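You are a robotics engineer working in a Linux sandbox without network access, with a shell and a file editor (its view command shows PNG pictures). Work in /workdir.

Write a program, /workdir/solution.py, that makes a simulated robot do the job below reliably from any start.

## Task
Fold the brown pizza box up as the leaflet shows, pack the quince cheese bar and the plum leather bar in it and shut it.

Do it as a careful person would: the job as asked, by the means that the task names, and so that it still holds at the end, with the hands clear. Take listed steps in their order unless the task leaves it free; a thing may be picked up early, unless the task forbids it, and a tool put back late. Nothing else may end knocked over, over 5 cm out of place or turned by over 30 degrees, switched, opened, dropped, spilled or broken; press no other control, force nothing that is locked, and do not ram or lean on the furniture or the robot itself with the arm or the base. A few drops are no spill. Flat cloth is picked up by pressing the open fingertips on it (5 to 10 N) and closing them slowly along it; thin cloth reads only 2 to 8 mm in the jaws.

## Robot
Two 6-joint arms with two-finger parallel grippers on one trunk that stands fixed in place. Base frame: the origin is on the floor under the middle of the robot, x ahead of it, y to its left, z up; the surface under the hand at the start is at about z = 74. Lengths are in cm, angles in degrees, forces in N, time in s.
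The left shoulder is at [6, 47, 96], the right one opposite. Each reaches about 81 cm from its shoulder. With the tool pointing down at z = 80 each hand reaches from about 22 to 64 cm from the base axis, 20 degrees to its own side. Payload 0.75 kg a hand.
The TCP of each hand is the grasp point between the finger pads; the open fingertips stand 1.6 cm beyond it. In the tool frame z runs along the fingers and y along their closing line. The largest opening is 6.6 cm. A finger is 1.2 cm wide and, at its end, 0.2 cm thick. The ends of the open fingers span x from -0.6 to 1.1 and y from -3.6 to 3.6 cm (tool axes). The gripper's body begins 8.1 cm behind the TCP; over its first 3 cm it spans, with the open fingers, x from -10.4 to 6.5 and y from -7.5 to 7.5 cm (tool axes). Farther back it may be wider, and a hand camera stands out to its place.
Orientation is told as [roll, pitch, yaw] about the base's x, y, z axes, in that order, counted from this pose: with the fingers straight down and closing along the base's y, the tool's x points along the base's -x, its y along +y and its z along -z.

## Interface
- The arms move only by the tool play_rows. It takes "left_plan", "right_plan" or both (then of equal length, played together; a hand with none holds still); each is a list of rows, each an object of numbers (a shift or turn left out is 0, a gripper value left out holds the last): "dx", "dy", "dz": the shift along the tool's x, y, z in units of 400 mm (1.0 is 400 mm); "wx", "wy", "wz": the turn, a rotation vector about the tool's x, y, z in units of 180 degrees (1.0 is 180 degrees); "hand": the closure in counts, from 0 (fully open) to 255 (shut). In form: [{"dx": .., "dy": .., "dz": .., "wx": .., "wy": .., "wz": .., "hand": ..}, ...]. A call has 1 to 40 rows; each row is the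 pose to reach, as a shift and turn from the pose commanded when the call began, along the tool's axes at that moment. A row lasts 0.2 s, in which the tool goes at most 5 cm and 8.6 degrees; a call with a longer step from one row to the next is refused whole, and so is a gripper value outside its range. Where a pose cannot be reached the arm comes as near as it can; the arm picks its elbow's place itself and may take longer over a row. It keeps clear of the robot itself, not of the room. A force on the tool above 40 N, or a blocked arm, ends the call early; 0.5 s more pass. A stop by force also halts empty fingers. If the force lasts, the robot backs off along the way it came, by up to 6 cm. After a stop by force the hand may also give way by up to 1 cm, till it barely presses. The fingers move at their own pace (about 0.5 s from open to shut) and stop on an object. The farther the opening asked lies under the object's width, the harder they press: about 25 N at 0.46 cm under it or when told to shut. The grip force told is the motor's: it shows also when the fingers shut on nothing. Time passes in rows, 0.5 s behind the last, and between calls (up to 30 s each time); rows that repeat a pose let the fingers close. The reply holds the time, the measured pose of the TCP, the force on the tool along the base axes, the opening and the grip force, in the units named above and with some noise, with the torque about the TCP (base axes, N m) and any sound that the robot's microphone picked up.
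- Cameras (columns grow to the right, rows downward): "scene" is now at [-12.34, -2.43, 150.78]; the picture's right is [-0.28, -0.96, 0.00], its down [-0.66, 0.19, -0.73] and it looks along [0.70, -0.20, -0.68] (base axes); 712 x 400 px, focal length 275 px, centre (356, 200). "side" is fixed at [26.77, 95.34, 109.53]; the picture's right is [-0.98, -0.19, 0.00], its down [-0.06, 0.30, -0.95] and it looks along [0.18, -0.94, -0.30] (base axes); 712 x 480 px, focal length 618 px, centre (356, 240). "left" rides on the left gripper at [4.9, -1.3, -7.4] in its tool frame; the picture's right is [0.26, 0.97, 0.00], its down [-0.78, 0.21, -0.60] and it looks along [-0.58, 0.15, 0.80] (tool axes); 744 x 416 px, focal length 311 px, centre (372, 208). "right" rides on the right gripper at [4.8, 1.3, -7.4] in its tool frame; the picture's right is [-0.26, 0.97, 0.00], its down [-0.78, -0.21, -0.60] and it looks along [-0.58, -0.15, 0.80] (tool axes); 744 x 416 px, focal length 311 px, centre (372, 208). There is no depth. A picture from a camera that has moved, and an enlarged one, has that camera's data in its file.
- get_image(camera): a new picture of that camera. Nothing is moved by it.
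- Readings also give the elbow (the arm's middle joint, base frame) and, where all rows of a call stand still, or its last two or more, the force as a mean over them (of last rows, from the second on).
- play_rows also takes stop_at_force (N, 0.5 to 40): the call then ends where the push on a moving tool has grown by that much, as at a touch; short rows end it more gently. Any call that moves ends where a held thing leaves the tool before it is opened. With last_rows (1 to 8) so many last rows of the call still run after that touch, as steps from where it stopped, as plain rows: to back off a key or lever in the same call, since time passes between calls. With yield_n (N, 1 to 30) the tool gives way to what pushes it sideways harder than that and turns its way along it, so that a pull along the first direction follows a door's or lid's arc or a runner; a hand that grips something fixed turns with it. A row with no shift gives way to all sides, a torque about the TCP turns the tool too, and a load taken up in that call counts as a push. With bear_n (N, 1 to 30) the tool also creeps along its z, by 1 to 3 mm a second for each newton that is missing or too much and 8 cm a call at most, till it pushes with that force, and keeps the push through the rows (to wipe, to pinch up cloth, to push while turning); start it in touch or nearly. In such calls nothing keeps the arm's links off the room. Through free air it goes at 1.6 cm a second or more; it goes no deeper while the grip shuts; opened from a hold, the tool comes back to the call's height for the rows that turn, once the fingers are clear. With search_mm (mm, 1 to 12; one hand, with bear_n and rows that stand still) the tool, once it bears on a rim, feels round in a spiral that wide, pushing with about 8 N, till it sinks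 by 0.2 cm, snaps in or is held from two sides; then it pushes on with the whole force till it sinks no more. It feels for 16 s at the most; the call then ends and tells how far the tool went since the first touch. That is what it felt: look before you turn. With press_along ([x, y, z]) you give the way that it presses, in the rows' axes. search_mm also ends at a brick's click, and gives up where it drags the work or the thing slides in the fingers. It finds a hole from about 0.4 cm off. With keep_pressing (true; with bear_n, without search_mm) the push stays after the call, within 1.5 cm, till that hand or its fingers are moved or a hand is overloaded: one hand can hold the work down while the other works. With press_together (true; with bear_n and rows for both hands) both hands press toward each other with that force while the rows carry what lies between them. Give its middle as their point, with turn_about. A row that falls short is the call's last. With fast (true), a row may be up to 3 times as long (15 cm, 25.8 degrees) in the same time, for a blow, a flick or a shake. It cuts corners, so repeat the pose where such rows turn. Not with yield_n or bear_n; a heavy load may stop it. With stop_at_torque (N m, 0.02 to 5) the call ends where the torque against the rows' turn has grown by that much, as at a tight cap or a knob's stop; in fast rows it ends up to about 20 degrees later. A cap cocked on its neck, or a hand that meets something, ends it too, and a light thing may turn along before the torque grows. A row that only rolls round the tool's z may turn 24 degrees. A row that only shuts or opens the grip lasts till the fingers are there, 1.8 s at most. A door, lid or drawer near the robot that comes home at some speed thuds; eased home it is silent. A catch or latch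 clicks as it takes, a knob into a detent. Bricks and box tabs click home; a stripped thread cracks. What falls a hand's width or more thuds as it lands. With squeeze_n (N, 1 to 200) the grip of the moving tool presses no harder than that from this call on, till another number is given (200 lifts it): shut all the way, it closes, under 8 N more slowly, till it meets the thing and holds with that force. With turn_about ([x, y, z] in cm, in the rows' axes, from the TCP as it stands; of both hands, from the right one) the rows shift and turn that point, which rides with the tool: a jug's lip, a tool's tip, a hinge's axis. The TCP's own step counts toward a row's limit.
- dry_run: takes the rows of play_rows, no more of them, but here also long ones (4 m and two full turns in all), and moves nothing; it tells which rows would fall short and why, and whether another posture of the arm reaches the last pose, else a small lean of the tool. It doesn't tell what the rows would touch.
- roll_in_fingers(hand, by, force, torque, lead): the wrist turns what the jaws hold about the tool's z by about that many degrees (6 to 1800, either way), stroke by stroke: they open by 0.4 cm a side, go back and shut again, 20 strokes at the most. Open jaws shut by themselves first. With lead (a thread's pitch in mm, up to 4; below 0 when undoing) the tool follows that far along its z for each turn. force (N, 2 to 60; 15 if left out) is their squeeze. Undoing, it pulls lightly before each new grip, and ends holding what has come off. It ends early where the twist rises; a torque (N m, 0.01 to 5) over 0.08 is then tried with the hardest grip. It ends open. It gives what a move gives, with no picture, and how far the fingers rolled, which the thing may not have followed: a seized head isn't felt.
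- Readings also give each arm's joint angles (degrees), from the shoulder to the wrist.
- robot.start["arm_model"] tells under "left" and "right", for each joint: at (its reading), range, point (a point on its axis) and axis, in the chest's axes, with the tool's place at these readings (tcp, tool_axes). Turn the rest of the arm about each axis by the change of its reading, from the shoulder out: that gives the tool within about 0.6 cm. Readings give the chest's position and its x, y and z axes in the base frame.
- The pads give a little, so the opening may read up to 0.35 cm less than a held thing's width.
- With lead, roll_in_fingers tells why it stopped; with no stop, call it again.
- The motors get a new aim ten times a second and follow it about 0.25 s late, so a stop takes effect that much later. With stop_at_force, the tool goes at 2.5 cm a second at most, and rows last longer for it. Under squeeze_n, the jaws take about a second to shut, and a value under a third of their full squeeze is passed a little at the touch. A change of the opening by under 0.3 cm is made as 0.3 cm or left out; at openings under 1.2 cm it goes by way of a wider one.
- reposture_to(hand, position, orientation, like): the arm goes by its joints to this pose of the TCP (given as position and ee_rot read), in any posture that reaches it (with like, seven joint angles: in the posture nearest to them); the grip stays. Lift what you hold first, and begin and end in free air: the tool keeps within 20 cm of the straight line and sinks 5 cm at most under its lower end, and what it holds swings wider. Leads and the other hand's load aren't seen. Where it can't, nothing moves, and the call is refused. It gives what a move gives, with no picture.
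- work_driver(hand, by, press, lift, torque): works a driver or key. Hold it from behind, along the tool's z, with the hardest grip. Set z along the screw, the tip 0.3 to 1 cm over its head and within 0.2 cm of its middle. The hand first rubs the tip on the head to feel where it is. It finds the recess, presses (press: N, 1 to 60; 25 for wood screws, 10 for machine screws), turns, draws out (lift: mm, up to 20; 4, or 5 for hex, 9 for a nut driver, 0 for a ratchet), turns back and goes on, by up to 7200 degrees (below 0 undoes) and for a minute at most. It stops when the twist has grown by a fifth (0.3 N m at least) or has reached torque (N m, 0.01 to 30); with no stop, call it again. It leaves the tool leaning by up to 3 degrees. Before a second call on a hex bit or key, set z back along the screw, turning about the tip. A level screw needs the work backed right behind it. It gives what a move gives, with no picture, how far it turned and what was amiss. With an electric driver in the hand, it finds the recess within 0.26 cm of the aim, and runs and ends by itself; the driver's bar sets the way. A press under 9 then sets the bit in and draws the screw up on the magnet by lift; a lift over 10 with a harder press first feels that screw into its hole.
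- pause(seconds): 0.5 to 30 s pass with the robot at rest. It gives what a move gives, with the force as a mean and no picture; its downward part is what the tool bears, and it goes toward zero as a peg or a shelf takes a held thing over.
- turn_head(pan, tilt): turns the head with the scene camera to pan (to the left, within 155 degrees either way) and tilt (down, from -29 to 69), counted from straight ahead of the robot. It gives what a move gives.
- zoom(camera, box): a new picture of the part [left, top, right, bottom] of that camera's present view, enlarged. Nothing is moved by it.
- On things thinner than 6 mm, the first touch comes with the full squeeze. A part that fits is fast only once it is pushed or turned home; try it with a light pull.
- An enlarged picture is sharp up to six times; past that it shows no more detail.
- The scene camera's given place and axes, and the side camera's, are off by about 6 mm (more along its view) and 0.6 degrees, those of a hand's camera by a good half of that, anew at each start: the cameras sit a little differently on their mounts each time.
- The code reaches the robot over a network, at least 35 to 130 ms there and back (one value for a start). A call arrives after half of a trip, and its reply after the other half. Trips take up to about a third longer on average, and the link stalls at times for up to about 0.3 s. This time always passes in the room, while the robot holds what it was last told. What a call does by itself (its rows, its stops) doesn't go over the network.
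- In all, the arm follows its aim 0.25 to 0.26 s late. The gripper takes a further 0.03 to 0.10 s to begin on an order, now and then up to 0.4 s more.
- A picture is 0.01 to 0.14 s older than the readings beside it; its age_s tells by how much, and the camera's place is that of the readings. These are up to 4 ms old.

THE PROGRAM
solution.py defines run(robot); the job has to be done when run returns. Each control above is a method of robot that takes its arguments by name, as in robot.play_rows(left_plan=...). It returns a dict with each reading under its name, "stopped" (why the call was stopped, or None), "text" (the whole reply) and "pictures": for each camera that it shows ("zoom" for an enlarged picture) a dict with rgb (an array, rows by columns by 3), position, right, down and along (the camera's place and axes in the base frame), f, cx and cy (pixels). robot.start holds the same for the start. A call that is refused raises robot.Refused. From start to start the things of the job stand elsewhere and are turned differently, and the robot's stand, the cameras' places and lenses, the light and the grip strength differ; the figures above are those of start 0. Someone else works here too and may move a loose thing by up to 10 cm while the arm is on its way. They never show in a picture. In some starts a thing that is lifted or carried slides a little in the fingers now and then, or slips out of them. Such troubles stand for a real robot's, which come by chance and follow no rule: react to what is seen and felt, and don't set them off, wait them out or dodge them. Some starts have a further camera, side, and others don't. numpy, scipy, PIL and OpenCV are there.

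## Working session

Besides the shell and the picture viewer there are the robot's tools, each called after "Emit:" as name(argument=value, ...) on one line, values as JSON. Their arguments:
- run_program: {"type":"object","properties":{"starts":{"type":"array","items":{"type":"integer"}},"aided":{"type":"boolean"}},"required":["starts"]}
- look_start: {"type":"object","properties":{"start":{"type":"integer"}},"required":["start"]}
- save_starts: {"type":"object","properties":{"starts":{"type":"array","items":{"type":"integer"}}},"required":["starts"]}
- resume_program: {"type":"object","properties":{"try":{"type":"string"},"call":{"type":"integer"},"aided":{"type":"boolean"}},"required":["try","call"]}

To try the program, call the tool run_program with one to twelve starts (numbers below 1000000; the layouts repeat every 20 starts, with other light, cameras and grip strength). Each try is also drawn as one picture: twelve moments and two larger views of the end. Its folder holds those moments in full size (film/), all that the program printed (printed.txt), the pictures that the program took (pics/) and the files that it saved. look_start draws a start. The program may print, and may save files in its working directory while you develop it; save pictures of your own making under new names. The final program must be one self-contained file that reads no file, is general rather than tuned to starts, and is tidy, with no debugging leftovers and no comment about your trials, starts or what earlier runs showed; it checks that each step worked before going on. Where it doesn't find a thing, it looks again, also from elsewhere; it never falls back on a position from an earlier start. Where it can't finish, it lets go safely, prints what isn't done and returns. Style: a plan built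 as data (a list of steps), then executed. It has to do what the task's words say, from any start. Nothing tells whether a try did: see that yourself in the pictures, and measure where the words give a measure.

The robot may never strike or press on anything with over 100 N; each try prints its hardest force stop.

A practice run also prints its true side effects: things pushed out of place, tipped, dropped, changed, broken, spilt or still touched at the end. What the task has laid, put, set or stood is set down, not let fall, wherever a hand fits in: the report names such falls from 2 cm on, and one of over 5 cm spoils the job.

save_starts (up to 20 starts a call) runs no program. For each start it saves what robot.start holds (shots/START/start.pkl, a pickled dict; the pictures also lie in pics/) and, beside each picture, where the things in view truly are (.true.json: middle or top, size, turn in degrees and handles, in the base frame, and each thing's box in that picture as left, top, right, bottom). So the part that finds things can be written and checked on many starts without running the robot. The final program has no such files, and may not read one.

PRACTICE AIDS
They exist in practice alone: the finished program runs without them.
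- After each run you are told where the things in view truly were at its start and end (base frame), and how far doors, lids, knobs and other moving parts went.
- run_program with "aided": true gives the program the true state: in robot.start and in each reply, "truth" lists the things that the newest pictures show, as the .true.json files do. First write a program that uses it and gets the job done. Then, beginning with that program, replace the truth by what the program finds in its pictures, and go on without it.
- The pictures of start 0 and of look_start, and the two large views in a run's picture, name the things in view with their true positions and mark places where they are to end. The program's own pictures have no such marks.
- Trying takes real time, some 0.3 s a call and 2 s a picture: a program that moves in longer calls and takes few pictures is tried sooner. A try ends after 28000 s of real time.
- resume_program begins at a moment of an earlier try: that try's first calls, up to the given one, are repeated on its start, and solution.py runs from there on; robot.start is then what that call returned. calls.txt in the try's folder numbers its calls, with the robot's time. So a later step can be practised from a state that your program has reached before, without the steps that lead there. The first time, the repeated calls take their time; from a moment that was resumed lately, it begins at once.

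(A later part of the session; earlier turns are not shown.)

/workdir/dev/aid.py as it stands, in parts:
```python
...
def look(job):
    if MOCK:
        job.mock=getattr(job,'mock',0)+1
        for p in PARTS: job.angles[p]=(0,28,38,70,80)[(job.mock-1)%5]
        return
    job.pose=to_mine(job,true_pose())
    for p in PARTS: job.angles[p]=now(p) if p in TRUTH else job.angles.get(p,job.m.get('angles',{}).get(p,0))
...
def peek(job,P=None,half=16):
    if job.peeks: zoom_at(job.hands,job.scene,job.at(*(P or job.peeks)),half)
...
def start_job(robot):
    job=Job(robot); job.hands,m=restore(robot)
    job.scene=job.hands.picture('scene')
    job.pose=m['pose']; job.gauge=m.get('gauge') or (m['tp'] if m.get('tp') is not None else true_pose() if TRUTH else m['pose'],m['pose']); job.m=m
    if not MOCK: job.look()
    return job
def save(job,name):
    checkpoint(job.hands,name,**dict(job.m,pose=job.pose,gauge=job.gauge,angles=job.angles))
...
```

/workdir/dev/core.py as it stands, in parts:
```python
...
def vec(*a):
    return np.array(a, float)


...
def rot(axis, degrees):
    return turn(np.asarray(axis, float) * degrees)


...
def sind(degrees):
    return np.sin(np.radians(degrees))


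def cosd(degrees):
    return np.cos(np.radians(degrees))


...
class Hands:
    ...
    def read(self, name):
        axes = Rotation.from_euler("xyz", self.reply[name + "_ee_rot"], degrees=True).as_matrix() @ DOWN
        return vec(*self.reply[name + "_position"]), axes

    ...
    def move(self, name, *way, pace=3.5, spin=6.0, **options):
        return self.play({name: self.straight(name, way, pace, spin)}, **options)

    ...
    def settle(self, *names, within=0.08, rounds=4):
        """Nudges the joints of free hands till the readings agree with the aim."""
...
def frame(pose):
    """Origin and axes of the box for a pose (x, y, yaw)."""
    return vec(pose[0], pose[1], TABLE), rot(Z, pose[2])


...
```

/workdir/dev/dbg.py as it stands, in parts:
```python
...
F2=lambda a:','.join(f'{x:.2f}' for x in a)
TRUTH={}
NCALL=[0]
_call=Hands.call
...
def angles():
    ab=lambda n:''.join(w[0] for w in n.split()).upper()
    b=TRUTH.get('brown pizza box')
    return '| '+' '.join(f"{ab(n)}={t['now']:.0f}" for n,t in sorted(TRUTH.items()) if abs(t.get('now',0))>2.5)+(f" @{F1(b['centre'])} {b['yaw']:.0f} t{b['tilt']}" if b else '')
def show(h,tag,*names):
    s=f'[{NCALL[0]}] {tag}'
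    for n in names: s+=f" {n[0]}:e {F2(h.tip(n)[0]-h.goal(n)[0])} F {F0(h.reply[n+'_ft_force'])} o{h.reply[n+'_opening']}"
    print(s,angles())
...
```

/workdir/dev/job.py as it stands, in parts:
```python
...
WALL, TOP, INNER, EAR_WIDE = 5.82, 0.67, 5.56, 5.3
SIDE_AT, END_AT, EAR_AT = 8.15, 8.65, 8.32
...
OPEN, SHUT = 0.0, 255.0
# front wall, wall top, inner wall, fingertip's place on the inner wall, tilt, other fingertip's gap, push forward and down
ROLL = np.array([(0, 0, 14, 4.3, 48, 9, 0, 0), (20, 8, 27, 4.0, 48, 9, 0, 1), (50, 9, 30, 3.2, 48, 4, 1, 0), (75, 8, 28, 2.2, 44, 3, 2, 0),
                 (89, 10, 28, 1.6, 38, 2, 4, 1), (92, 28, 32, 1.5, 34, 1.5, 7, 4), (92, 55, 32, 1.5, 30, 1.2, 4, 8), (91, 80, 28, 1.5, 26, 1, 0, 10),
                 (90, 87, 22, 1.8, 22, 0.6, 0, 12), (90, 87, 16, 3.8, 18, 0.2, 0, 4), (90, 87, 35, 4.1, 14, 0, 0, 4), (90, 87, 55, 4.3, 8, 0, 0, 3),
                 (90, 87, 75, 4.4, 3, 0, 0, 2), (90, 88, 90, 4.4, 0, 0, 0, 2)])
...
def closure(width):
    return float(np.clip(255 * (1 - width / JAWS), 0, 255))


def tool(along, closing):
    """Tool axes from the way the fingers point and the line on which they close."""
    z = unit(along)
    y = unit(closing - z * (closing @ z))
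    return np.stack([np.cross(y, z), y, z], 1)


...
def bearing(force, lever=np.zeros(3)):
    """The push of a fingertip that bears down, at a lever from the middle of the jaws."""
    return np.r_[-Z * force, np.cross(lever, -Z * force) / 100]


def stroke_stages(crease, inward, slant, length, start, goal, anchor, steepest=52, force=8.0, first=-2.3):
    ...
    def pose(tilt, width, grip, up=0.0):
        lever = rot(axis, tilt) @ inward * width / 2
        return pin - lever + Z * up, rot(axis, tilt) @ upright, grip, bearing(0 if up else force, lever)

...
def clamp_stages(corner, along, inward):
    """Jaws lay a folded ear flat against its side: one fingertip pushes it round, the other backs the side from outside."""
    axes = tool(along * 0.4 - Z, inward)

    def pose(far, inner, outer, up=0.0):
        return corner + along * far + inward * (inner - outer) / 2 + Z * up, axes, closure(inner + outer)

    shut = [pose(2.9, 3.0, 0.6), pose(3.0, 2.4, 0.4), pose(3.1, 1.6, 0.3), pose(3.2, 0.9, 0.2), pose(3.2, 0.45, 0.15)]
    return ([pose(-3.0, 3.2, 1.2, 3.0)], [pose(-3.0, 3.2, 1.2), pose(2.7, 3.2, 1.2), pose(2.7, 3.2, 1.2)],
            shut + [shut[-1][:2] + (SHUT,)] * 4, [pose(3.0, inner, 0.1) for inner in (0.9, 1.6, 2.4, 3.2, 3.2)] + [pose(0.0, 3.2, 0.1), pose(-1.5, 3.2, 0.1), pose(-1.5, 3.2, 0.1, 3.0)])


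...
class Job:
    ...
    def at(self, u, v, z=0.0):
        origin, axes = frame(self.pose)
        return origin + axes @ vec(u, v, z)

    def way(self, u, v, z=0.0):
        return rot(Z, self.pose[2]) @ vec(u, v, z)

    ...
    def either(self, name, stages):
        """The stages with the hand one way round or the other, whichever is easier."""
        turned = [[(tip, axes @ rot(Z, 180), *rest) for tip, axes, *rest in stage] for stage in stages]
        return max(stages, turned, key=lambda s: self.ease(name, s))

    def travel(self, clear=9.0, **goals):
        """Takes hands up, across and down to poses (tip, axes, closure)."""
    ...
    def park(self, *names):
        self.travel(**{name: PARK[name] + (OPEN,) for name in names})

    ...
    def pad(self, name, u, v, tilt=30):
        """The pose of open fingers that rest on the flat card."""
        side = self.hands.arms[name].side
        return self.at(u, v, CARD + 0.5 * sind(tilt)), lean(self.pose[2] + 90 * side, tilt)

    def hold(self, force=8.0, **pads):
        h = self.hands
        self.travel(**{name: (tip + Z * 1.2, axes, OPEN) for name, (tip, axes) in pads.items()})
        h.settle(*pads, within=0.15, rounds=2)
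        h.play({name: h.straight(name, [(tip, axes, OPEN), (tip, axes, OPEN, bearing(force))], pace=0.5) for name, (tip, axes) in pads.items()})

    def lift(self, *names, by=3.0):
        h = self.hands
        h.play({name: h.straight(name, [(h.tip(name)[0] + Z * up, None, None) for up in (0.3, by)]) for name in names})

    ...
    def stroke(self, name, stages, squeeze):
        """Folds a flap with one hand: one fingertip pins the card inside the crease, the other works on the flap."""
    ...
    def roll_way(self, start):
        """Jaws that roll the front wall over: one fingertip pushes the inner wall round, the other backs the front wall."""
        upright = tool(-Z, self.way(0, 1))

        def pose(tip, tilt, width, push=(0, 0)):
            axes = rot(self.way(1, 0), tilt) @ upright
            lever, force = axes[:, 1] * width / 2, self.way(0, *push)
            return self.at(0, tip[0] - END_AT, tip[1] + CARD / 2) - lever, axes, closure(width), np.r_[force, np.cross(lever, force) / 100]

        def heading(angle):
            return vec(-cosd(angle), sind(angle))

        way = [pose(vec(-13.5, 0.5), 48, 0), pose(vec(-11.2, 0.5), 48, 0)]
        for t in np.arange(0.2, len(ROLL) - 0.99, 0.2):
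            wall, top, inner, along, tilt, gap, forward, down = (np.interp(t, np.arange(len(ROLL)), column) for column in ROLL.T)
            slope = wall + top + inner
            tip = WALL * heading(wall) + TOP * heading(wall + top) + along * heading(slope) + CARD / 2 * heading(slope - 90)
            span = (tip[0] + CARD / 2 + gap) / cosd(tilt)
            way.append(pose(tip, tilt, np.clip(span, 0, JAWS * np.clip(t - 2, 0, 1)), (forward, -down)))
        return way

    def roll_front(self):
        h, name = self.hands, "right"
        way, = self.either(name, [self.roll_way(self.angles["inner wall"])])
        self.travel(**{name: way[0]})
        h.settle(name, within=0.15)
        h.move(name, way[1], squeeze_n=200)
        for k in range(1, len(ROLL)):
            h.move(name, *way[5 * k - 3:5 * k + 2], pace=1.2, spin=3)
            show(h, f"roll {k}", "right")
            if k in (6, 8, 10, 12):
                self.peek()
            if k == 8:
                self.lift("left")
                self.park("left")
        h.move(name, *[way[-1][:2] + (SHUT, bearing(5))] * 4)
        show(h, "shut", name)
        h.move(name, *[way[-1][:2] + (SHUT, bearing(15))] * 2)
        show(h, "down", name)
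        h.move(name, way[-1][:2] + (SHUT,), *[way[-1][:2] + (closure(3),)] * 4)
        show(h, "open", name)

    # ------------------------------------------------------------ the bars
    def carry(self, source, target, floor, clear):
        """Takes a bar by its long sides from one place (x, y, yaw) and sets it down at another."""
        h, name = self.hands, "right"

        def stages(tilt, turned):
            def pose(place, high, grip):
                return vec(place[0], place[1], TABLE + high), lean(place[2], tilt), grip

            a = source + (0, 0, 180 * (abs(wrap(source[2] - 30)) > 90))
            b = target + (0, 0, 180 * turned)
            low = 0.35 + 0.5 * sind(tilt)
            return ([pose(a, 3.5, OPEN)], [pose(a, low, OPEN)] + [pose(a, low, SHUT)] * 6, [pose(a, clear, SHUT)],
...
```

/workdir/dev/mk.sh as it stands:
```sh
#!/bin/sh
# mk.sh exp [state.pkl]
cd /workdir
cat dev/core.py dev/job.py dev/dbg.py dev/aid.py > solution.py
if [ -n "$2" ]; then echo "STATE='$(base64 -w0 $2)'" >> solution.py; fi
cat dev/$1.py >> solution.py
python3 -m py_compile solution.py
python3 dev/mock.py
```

```bash
cd /workdir
python3 - <<'E'
s=open('dev/job.py').read()
s=s.replace("[pose(3.0, inner, 0.1) for inner in (0.9, 1.6, 2.4, 3.2, 3.2)] + [pose(0.0, 3.2, 0.1), pose(-1.5, 3.2, 0.1), pose(-1.5, 3.2, 0.1, 3.0)]","[pose(3.0, inner, 0.2) for inner in (0.9, 1.6, 2.4, 3.2, 3.2)] + [pose(0.0, 3.2, 0.2), pose(-1.5, 3.2, 0.2), pose(-1.5, 3.2, 0.2, 3.0)]")
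s=s.replace("pose(vec(-13.5, 0.5), 48, 0), pose(vec(-11.2, 0.5), 48, 0)","pose(vec(-13.5, 0.3), 48, 0), pose(vec(-11.2, 0.4), 48, 0)")
s=s.replace("""            if k in (6, 8, 10, 12):
                self.peek()
""","")
open('dev/job.py','w').write(s)
E
cat > dev/y1.py <<'E'
def run(robot):
    job=start_job(robot); h=job.hands; r,l='right','left'
    job.stroke(r,stroke_stages(job.at(0,-15.14),job.way(0,1),0,INNER,0,60,0.25,28),10); job.look()
    job.park(r); job.hold(15,left=job.pad(l,0,2)); job.look(); save(job,'iw')
    job.roll_front(); save(job,'front')
E
sh dev/mk.sh y1 runs/052_start0/state_ears.pkl
```

```text
mock ok
```

Emit:
resume_program(try="052_start0", call=322, aided=true)

```text
start 0: the program ran to its end; ended at 681 s after 42 calls; force stops 0; side effects: sweets box front is still touched; sweets box inner is still touched; picture: runs/053_start0/film.png
truly, at the start (base frame, cm): brown pizza box middle [42.2, 10.4, 74.1], turned -10.0 degrees; quince cheese bar middle [37.3, -24.0, 74.8], turned -64.0 degrees; brown pizza box inside top [42.2, 10.5, 74.3], turned -10.0 degrees; plum leather bar middle [63.2, -18.3, 74.8], turned -99.0 degrees; brown pizza box left front ear middle [29.3, 1.3, 74.1], turned to -0.0 degrees (shut 90.0, open 0.0); brown pizza box left side middle [31.3, 12.3, 74.1], turned to -0.0 degrees (shut 90.0, open 0.0); brown pizza box inner wall middle [39.0, -7.4, 74.1], turned to -0.0 degrees (shut 90.0, open 0.0); brown pizza box front wall middle [40.1, -1.0, 74.1], turned to -0.0 degrees (shut 90.0, open 0.0); brown pizza box wall top middle [39.5, -4.2, 74.1], turned to -0.0 degrees (shut 90.0, open 0.0); brown pizza box left back ear middle [33.3, 23.4, 74.1], turned to 0.0 degrees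 (shut 90.0, open 0.0); brown pizza box back wall middle [44.2, 21.8, 74.1], turned to -0.0 degrees (shut 90.0, open 0.0); brown pizza box right front ear middle [51.0, -2.7, 74.1], turned to -0.0 degrees (shut 90.0, open 0.0); brown pizza box right side middle [53.1, 8.4, 74.1], turned to -0.0 degrees (shut 90.0, open 0.0); brown pizza box left lid wing middle [36.5, 34.8, 74.1], turned to 0.0 degrees (shut 90.0, open 0.0); brown pizza box right back ear middle [55.0, 19.5, 74.1], turned to 0.0 degrees (shut 90.0, open 0.0)
truly, at the end (base frame, cm): brown pizza box middle [38.1, 0.2, 74.2], turned 0.0 degrees; quince cheese bar middle [50.8, -29.0, 74.8], turned -91.0 degrees; brown pizza box inside top [38.1, 0.4, 74.3], turned 0.0 degrees; plum leather bar middle [63.2, -18.3, 74.8], turned -99.0 degrees; brown pizza box inner wall middle [38.1, -6.8, 77.8], turned to 100.9 degrees (shut 90.0, open 0.0); brown pizza box front wall middle [38.1, -8.5, 77.1], turned to 88.3 degrees (shut 90.0, open 0.0); brown pizza box wall top middle [38.1, -8.3, 80.2], turned to 55.1 degrees (shut 90.0, open 0.0); brown pizza box left front ear middle [32.8, -8.1, 77.2], turned to 89.5 degrees (shut 90.0, open 0.0); brown pizza box right front ear middle [43.4, -8.1, 77.2], turned to 89.5 degrees (shut 90.0, open 0.0); brown pizza box left side middle [29.9, 0.2, 77.1], turned to 88.7 degrees (shut 90.0, open 0.0); brown pizza box right side middle [46.3, 0.2, 77.1], turned to 88.7 degrees (shut 90.0, open 0.0); brown pizza box left back ear middle [32.8, 8.5, 77.1], turned to 91.1 degrees (shut 90.0, open 0.0); brown pizza box right back ear middle [43.4, 8.4, 77.1], turned to 92.4 degrees (shut 90.0, open 0.0); brown pizza box back wall middle [38.1, 11.8, 74.2], turned to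 0.2 degrees (shut 90.0, open 0.0); brown pizza box lid flap middle [38.1, 33.4, 74.2], turned to 0.4 degrees (shut 90.0, open 0.0); brown pizza box left lid wing middle [28.2, 23.2, 74.2], turned to 0.6 degrees (shut 90.0, open 0.0)
truly, parts that move: brown pizza box left front ear turns from 90 (shut) to 0 (open) degrees: -0 at the start, -0 to 172 on the way, 89.5 at the end; brown pizza box left side turns from 90 (shut) to 0 (open) degrees: -0 at the start, -0 to 90.3 on the way, 88.7 at the end; brown pizza box inner wall turns from 90 (shut) to 0 (open) degrees: -0 at the start, -0 to 114.7 on the way, 100.9 at the end; brown pizza box front wall turns from 90 (shut) to 0 (open) degrees: -0 at the start, -0.4 to 90.8 on the way, 88.3 at the end; brown pizza box wall top turns from 90 (shut) to 0 (open) degrees: -0 at the start, -0.9 to 68.4 on the way, 55.1 at the end; brown pizza box left back ear turns from 90 (shut) to 0 (open) degrees: 0 at the start, 0 to 172 on the way, 91.1 at the end; brown pizza box back wall turns from 90 (shut) to 0 (open) degrees: -0 at the start, -0.3 to 0.2 on the way, 0.2 at the end; brown pizza box right front ear turns from 90 (shut) to 0 (open) degrees: -0 at the start, -0 to 172 on the way, 89.5 at the end
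[330] bite r:e -0.07,-0.07,0.11 F -6,-6,15 o5.69 | LBE=93 LFE=93 LS=86 RBE=93 RFE=93 RS=87 @37.8,0.2,74.2 0 t0
[331] fold r:e -0.09,-0.07,0.08 F -9,-13,19 o5.62 | IW=23 LBE=93 LFE=93 LS=86 RBE=93 RFE=93 RS=87 WT=7 @37.8,0.3,74.2 0 t0
[332] off | IW=5 LBE=93 LFE=93 LS=85 RBE=93 RFE=92 RS=87 @37.9,0.5,74.2 0 t0
== checkpoint iw at call 340 t=640.5
[345] roll 1 r:e 0.42,-0.70,-0.39 F 0,-6,-5 o0.0 | FW=7 IW=31 LBE=93 LFE=93 LS=85 RBE=93 RFE=92 RS=87 WT=17 @38.0,0.9,74.1 0 t0
[346] roll 2 r:e 0.04,0.15,0.04 F -1,-2,-6 o0.0 | FW=50 IW=22 LBE=93 LFE=93 LS=85 RBE=93 RFE=92 RS=87 WT=12 @38.0,0.9,74.1 0 t0
[347] roll 3 r:e -0.37,0.70,0.28 F -7,-8,4 o3.09 | FW=79 IW=19 LBE=93 LFE=93 LS=85 RBE=93 RFE=92 RS=87 WT=10 @38.0,0.9,74.1 0 t0
[348] roll 4 r:e -0.53,1.10,0.38 F -7,-10,6 o3.68 | FW=91 IW=24 LBE=93 LFE=93 LS=85 RBE=93 RFE=93 RS=87 WT=15 @38.0,0.9,74.1 0 t0
[349] roll 5 r:e -0.77,1.30,0.20 F -4,-11,6 o4.21 | FW=91 IW=28 LBE=93 LFE=97 LS=85 RBE=93 RFE=101 RS=87 WT=38 @38.0,0.9,74.1 0 t0
[350] roll 6 r:e -0.80,0.87,-0.31 F -2,-4,8 o4.32 | FW=87 IW=29 LBE=93 LFE=93 LS=85 RBE=93 RFE=93 RS=87 WT=68 @38.0,0.9,74.1 0 t0
[351] roll 7 r:e -0.75,0.10,-1.19 F -4,1,4 o3.98 | FW=88 IW=81 LBE=93 LFE=89 LS=87 RBE=93 RFE=90 RS=88 WT=62 @38.0,0.9,74.1 0 t0
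[352] roll 8 r:e -0.75,-0.51,-1.50 F -7,-6,5 o3.55 | FW=89 IW=94 LBE=93 LFE=89 LS=88 RBE=93 RFE=90 RS=88 WT=65 @38.0,0.9,74.1 0 t0
[357] roll 9 r:e -0.27,-0.19,-0.71 F -9,-10,2 o5.1 | FW=83 IW=70 LBE=91 LFE=89 LS=87 RBE=93 RFE=89 RS=87 WT=51 @38.1,0.4,74.1 0 t0
[358] roll 10 r:e -0.24,0.03,-0.51 F -7,-9,4 o4.52 | FW=85 IW=80 LBE=91 LFE=89 LS=89 RBE=93 RFE=89 RS=89 WT=53 @38.1,0.7,74.1 0 t0
[359] roll 11 r:e -0.24,0.18,-0.34 F -8,-10,5 o3.65 | FW=87 IW=88 LBE=91 LFE=89 LS=89 RBE=93 RFE=89 RS=89 WT=58 @38.1,0.8,74.1 0 t0
[360] roll 12 r:e -0.24,0.43,-0.09 F -6,-10,5 o2.12 | FW=89 IW=102 LBE=91 LFE=90 LS=89 RBE=93 RFE=90 RS=89 WT=63 @38.1,1.0,74.2 0 t0
[361] roll 13 r:e -0.33,0.49,-0.21 F -9,-11,3 o1.35 | FW=90 IW=110 LBE=91 LFE=90 LS=89 RBE=92 RFE=90 RS=89 WT=64 @38.1,0.8,74.2 0 t0
[362] shut r:e -0.35,0.39,-0.25 F -1,-1,12 o0.82 | FW=90 IW=115 LBE=91 LFE=90 LS=89 RBE=92 RFE=90 RS=89 WT=65 @38.1,1.0,74.2 0 t0
[363] down r:e -0.34,0.38,-0.24 F -6,-7,20 o0.82 | FW=90 IW=115 LBE=91 LFE=90 LS=89 RBE=92 RFE=90 RS=89 WT=65 @38.1,1.0,74.2 0 t0
[364] open r:e -0.32,0.70,-0.07 F 0,1,-0 o3.07 | FW=88 IW=101 LBE=91 LFE=90 LS=89 RBE=92 RFE=90 RS=89 WT=55 @38.1,0.2,74.2 0 t0
== checkpoint front at call 364 t=681.2
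```

```bash
cd /workdir; python3 - <<'E'
s=open('dev/job.py').read()
old=s[s.index("ROLL = np.array("):s.index("PARK = ")]
new='''ROLL = np.array([(0, 0, 14, 4.3, 48, 9, 0, 0), (20, 8, 27, 4.0, 48, 9, 0, 0), (50, 9, 26, 3.2, 48, 4, 0, 0), (75, 8, 22, 2.2, 44, 3, 0, 0),
                 (90, 10, 22, 1.6, 38, 2, 0, 0), (91, 35, 24, 1.3, 34, 1.5, 1, 1), (91, 62, 24, 1.0, 30, 1.2, 1, 2), (90, 84, 22, 0.8, 26, 1, 0, 4),
                 (90, 90, 22, 0.8, 22, 0.6, 0, 5), (90, 88, 35, 1.8, 18, 0.2, 0, 2), (90, 86, 52, 2.8, 14, 0, 0, 2), (90, 82, 72, 3.7, 8, 0, 0, 2),
                 (90, 78, 90, 4.3, 3, 0, 0, 2), (90, 84, 96, 4.8, 0, 0, 0, 3)])
'''
s=s.replace(old,new)
s=s.replace('''        def pose(tip, tilt, width, push=(0, 0)):
            axes = rot(self.way(1, 0), tilt) @ upright''','''        def pose(tip, tilt, width, push=(0, 0)):
            axes = rot(self.way(1, 0), tilt) @ rot(self.way(0, 1), np.interp(tilt, (5, 25), (9, 0))) @ upright''')
old=s[s.index("    def roll_front(self):"):s.index("    # ------------------------------------------------------------ the bars")]
new='''    def roll_front(self):
        h, name = self.hands, "right"
        way, = self.either(name, [self.roll_way(self.angles["inner wall"])])
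        self.travel(**{name: way[0]})
        h.settle(name, within=0.15)
        h.move(name, way[1], squeeze_n=200)
        for k in range(1, len(ROLL)):
            h.move(name, *way[5 * k - 3:5 * k + 2], pace=1.2, spin=3)
            if k > 3: show(h, f"roll {k}", "right")
            if k == 8:
                self.lift("left")
                self.park("left")
        h.move(name, *[way[-1][:2] + (closure(1.0), bearing(3))] * 3)
        show(h, "shut", name)

    def press_ridge(self):
        h, name = self.hands, "left"
        axes = tool(rot(self.way(0, 1), -22) @ -Z, self.way(1, 0))
        spot = self.at(-6.3, 0.55 - END_AT, 6.3)
        above = spot - axes[:, 2] * 1.5
        way, press = self.either(name, [[(above + self.way(0, v, up), axes, SHUT) for v, up in ((18, 1), (0, 0))],
                                        [(spot, axes, SHUT, bearing(force)) for force in (4, 10, 15, 20, 25, 30)]])
        self.travel(**{name: way[0]})
        h.move(name, way[1])
        h.settle(name)
        for pose in press:
            h.move(name, pose, pose, pace=0.5)
            show(h, "press", "left", "right")
            if "click" in h.reply["text"]:
                break
        h.move(name, *way[::-1])

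'''
s=s.replace(old,new)
open('dev/job.py','w').write(s)
s=open('dev/dbg.py').read()
s=s.replace("if abs(t.get('now',0))>2.5)","if abs(t.get('now',0))>2.5 and ab(n) not in HIDE)").replace("TRUTH={}\n","TRUTH={}; HIDE=set()\n")
open('dev/dbg.py','w').write(s)
E
cat > dev/y1.py <<'E'
def grip_pose(job,pose,pitch=0,up=0,grip=SHUT,force=0):
    o,A=frame(pose); R=rot(A[:,0],pitch); piv=o+A@vec(0,-END_AT,0)
    return piv+R@A@vec(0,0.33,2.0)+Z*up, R@tool(-Z,A[:,1]*job.flip), grip, bearing(force)
def run(robot):
    job=start_job(robot); h=job.hands; r,l='right','left'; HIDE.update(['LBE','RBE','LFE','RFE'])
    job.roll_front(); job.look(); job.press_ridge(); job.park(l); save(job,'front')
    HIDE.update(['FW','LS','RS']); job.peeks=(0,14,6)
    job.look(); job.flip=np.sign(h.goal(r)[1][:,1]@job.way(0,1))
    h.move(r,*[h.goal(r)+(closure(3),)]*3,grip_pose(job,job.pose,grip=closure(3))); h.settle(r)
    h.move(r,*[grip_pose(job,job.pose)]*4,squeeze_n=200); show(h,'pinch',r)
    goal=vec(38,-10,0); start=job.pose
    h.move(r,*[grip_pose(job,start+(goal-start)*t,13*min(1,2*t),0.6*min(1,4*t)) for t in np.arange(0.1,1.01,0.1)],grip_pose(job,goal,13,0),spin=4)
    show(h,'tilted',r); print({k:TRUTH[k]['centre'] for k in('lid flap',) if k in TRUTH})
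    job.pose=goal
    def jaw(slope,reach=24.0,grip=SHUT):
        A=rot(job.way(1,0),np.interp(slope,(60,92),(0,-22))+slope-90)@tool(-Z,job.way(0,1))
        return job.at(0,END_AT+reach*cosd(slope),reach*sind(slope)+0.15),A,grip
    on,up,down,off=job.either(l,[[jaw(20,30,OPEN),jaw(20,24,OPEN)]+[jaw(20)]*5,[jaw(a,24.1) for a in range(20,97,4)],[jaw(a,24.1) for a in range(92,11,-4)],[jaw(20)]+[jaw(20,grip=OPEN)]*4+[jaw(20,31,OPEN)]])
    job.travel(left=on[0]); h.move(l,*on[1:],squeeze_n=8); show(h,'on',l); job.peek()
    h.move(r,grip_pose(job,goal,0,0),grip_pose(job,goal,0,0,force=8),spin=4); show(h,'down',r)
    save(job,'on')
    for k in range(0,20,5):
        h.move(l,*up[k:k+5],pace=2); show(h,f'a{36+4*k}',l)
    job.peek()
    h.move(l,*down[:12],pace=2); show(h,'half',l)
    h.move(l,*down[12:],pace=2); show(h,'low',l,r)
    h.move(l,*off); show(h,'off'); job.peek(); save(job,'hover')
E
sh dev/mk.sh y1 runs/053_start0/state_iw.pkl
```

```text
  File "solution.py", line 1075, in run
    job.roll_front(); job.look(); job.press_ridge(); job.park(l); save(job,'front')
  File "solution.py", line 931, in roll_front
    way, = self.either(name, [self.roll_way(self.angles["inner wall"])])
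KeyError: 'inner wall'
```

```bash
cd /workdir; ls dev; wc dev/*.py
```

```text
aid.py
an1.py
an2.py
an3.py
an4.py
an5.py
an6.py
an7.py
an8.py
core.py
dbg.py
draw.py
e1.py
e2.py
e3.py
e4.py
e5.py
ev.py
guard.py
guard2.py
job.py
kin.py
lay.py
lib0.py
mk.sh
mock.py
mont.py
rect.py
vis0.py
x1.py
x2.py
x3.py
x4.py
x5.py
x6.py
x7.py
y1.py
y2.py
y3.py
    27    100   1371 dev/aid.py
    17     48    708 dev/an1.py
    26    104   1873 dev/an2.py
    39    116   2455 dev/an3.py
    56    165   3203 dev/an4.py
    15     73    849 dev/an5.py
     7     29    496 dev/an6.py
    21     83   1282 dev/an7.py
    16     60    903 dev/an8.py
   583   3463  26683 dev/core.py
    54    294   3515 dev/dbg.py
    10     29    574 dev/draw.py
    23     45    973 dev/e1.py
    12     32    871 dev/e2.py
    16     40    891 dev/e3.py
    27     60   1323 dev/e4.py
    20     67   1112 dev/e5.py
    15     72   1274 dev/ev.py
    35    129   1702 dev/guard.py
    15     60    816 dev/guard2.py
   404   2751  20506 dev/job.py
    24     66   1226 dev/kin.py
    18     77   1128 dev/lay.py
   124    465   6794 dev/lib0.py
    60    268   4215 dev/mock.py
    13     39    537 dev/mont.py
    21     56   1241 dev/rect.py
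    43    107   2683 dev/vis0.py
    34     93   2259 dev/x1.py
    17     59   1111 dev/x2.py
    28    107   1852 dev/x3.py
    19     71   1150 dev/x4.py
    28     86   1539 dev/x5.py
    25     79   1457 dev/x6.py
    12     47    783 dev/x7.py
    27     83   1886 dev/y1.py
    31     93   1805 dev/y2.py
    23     69   1518 dev/y3.py
  1985   9685 106564 total
```

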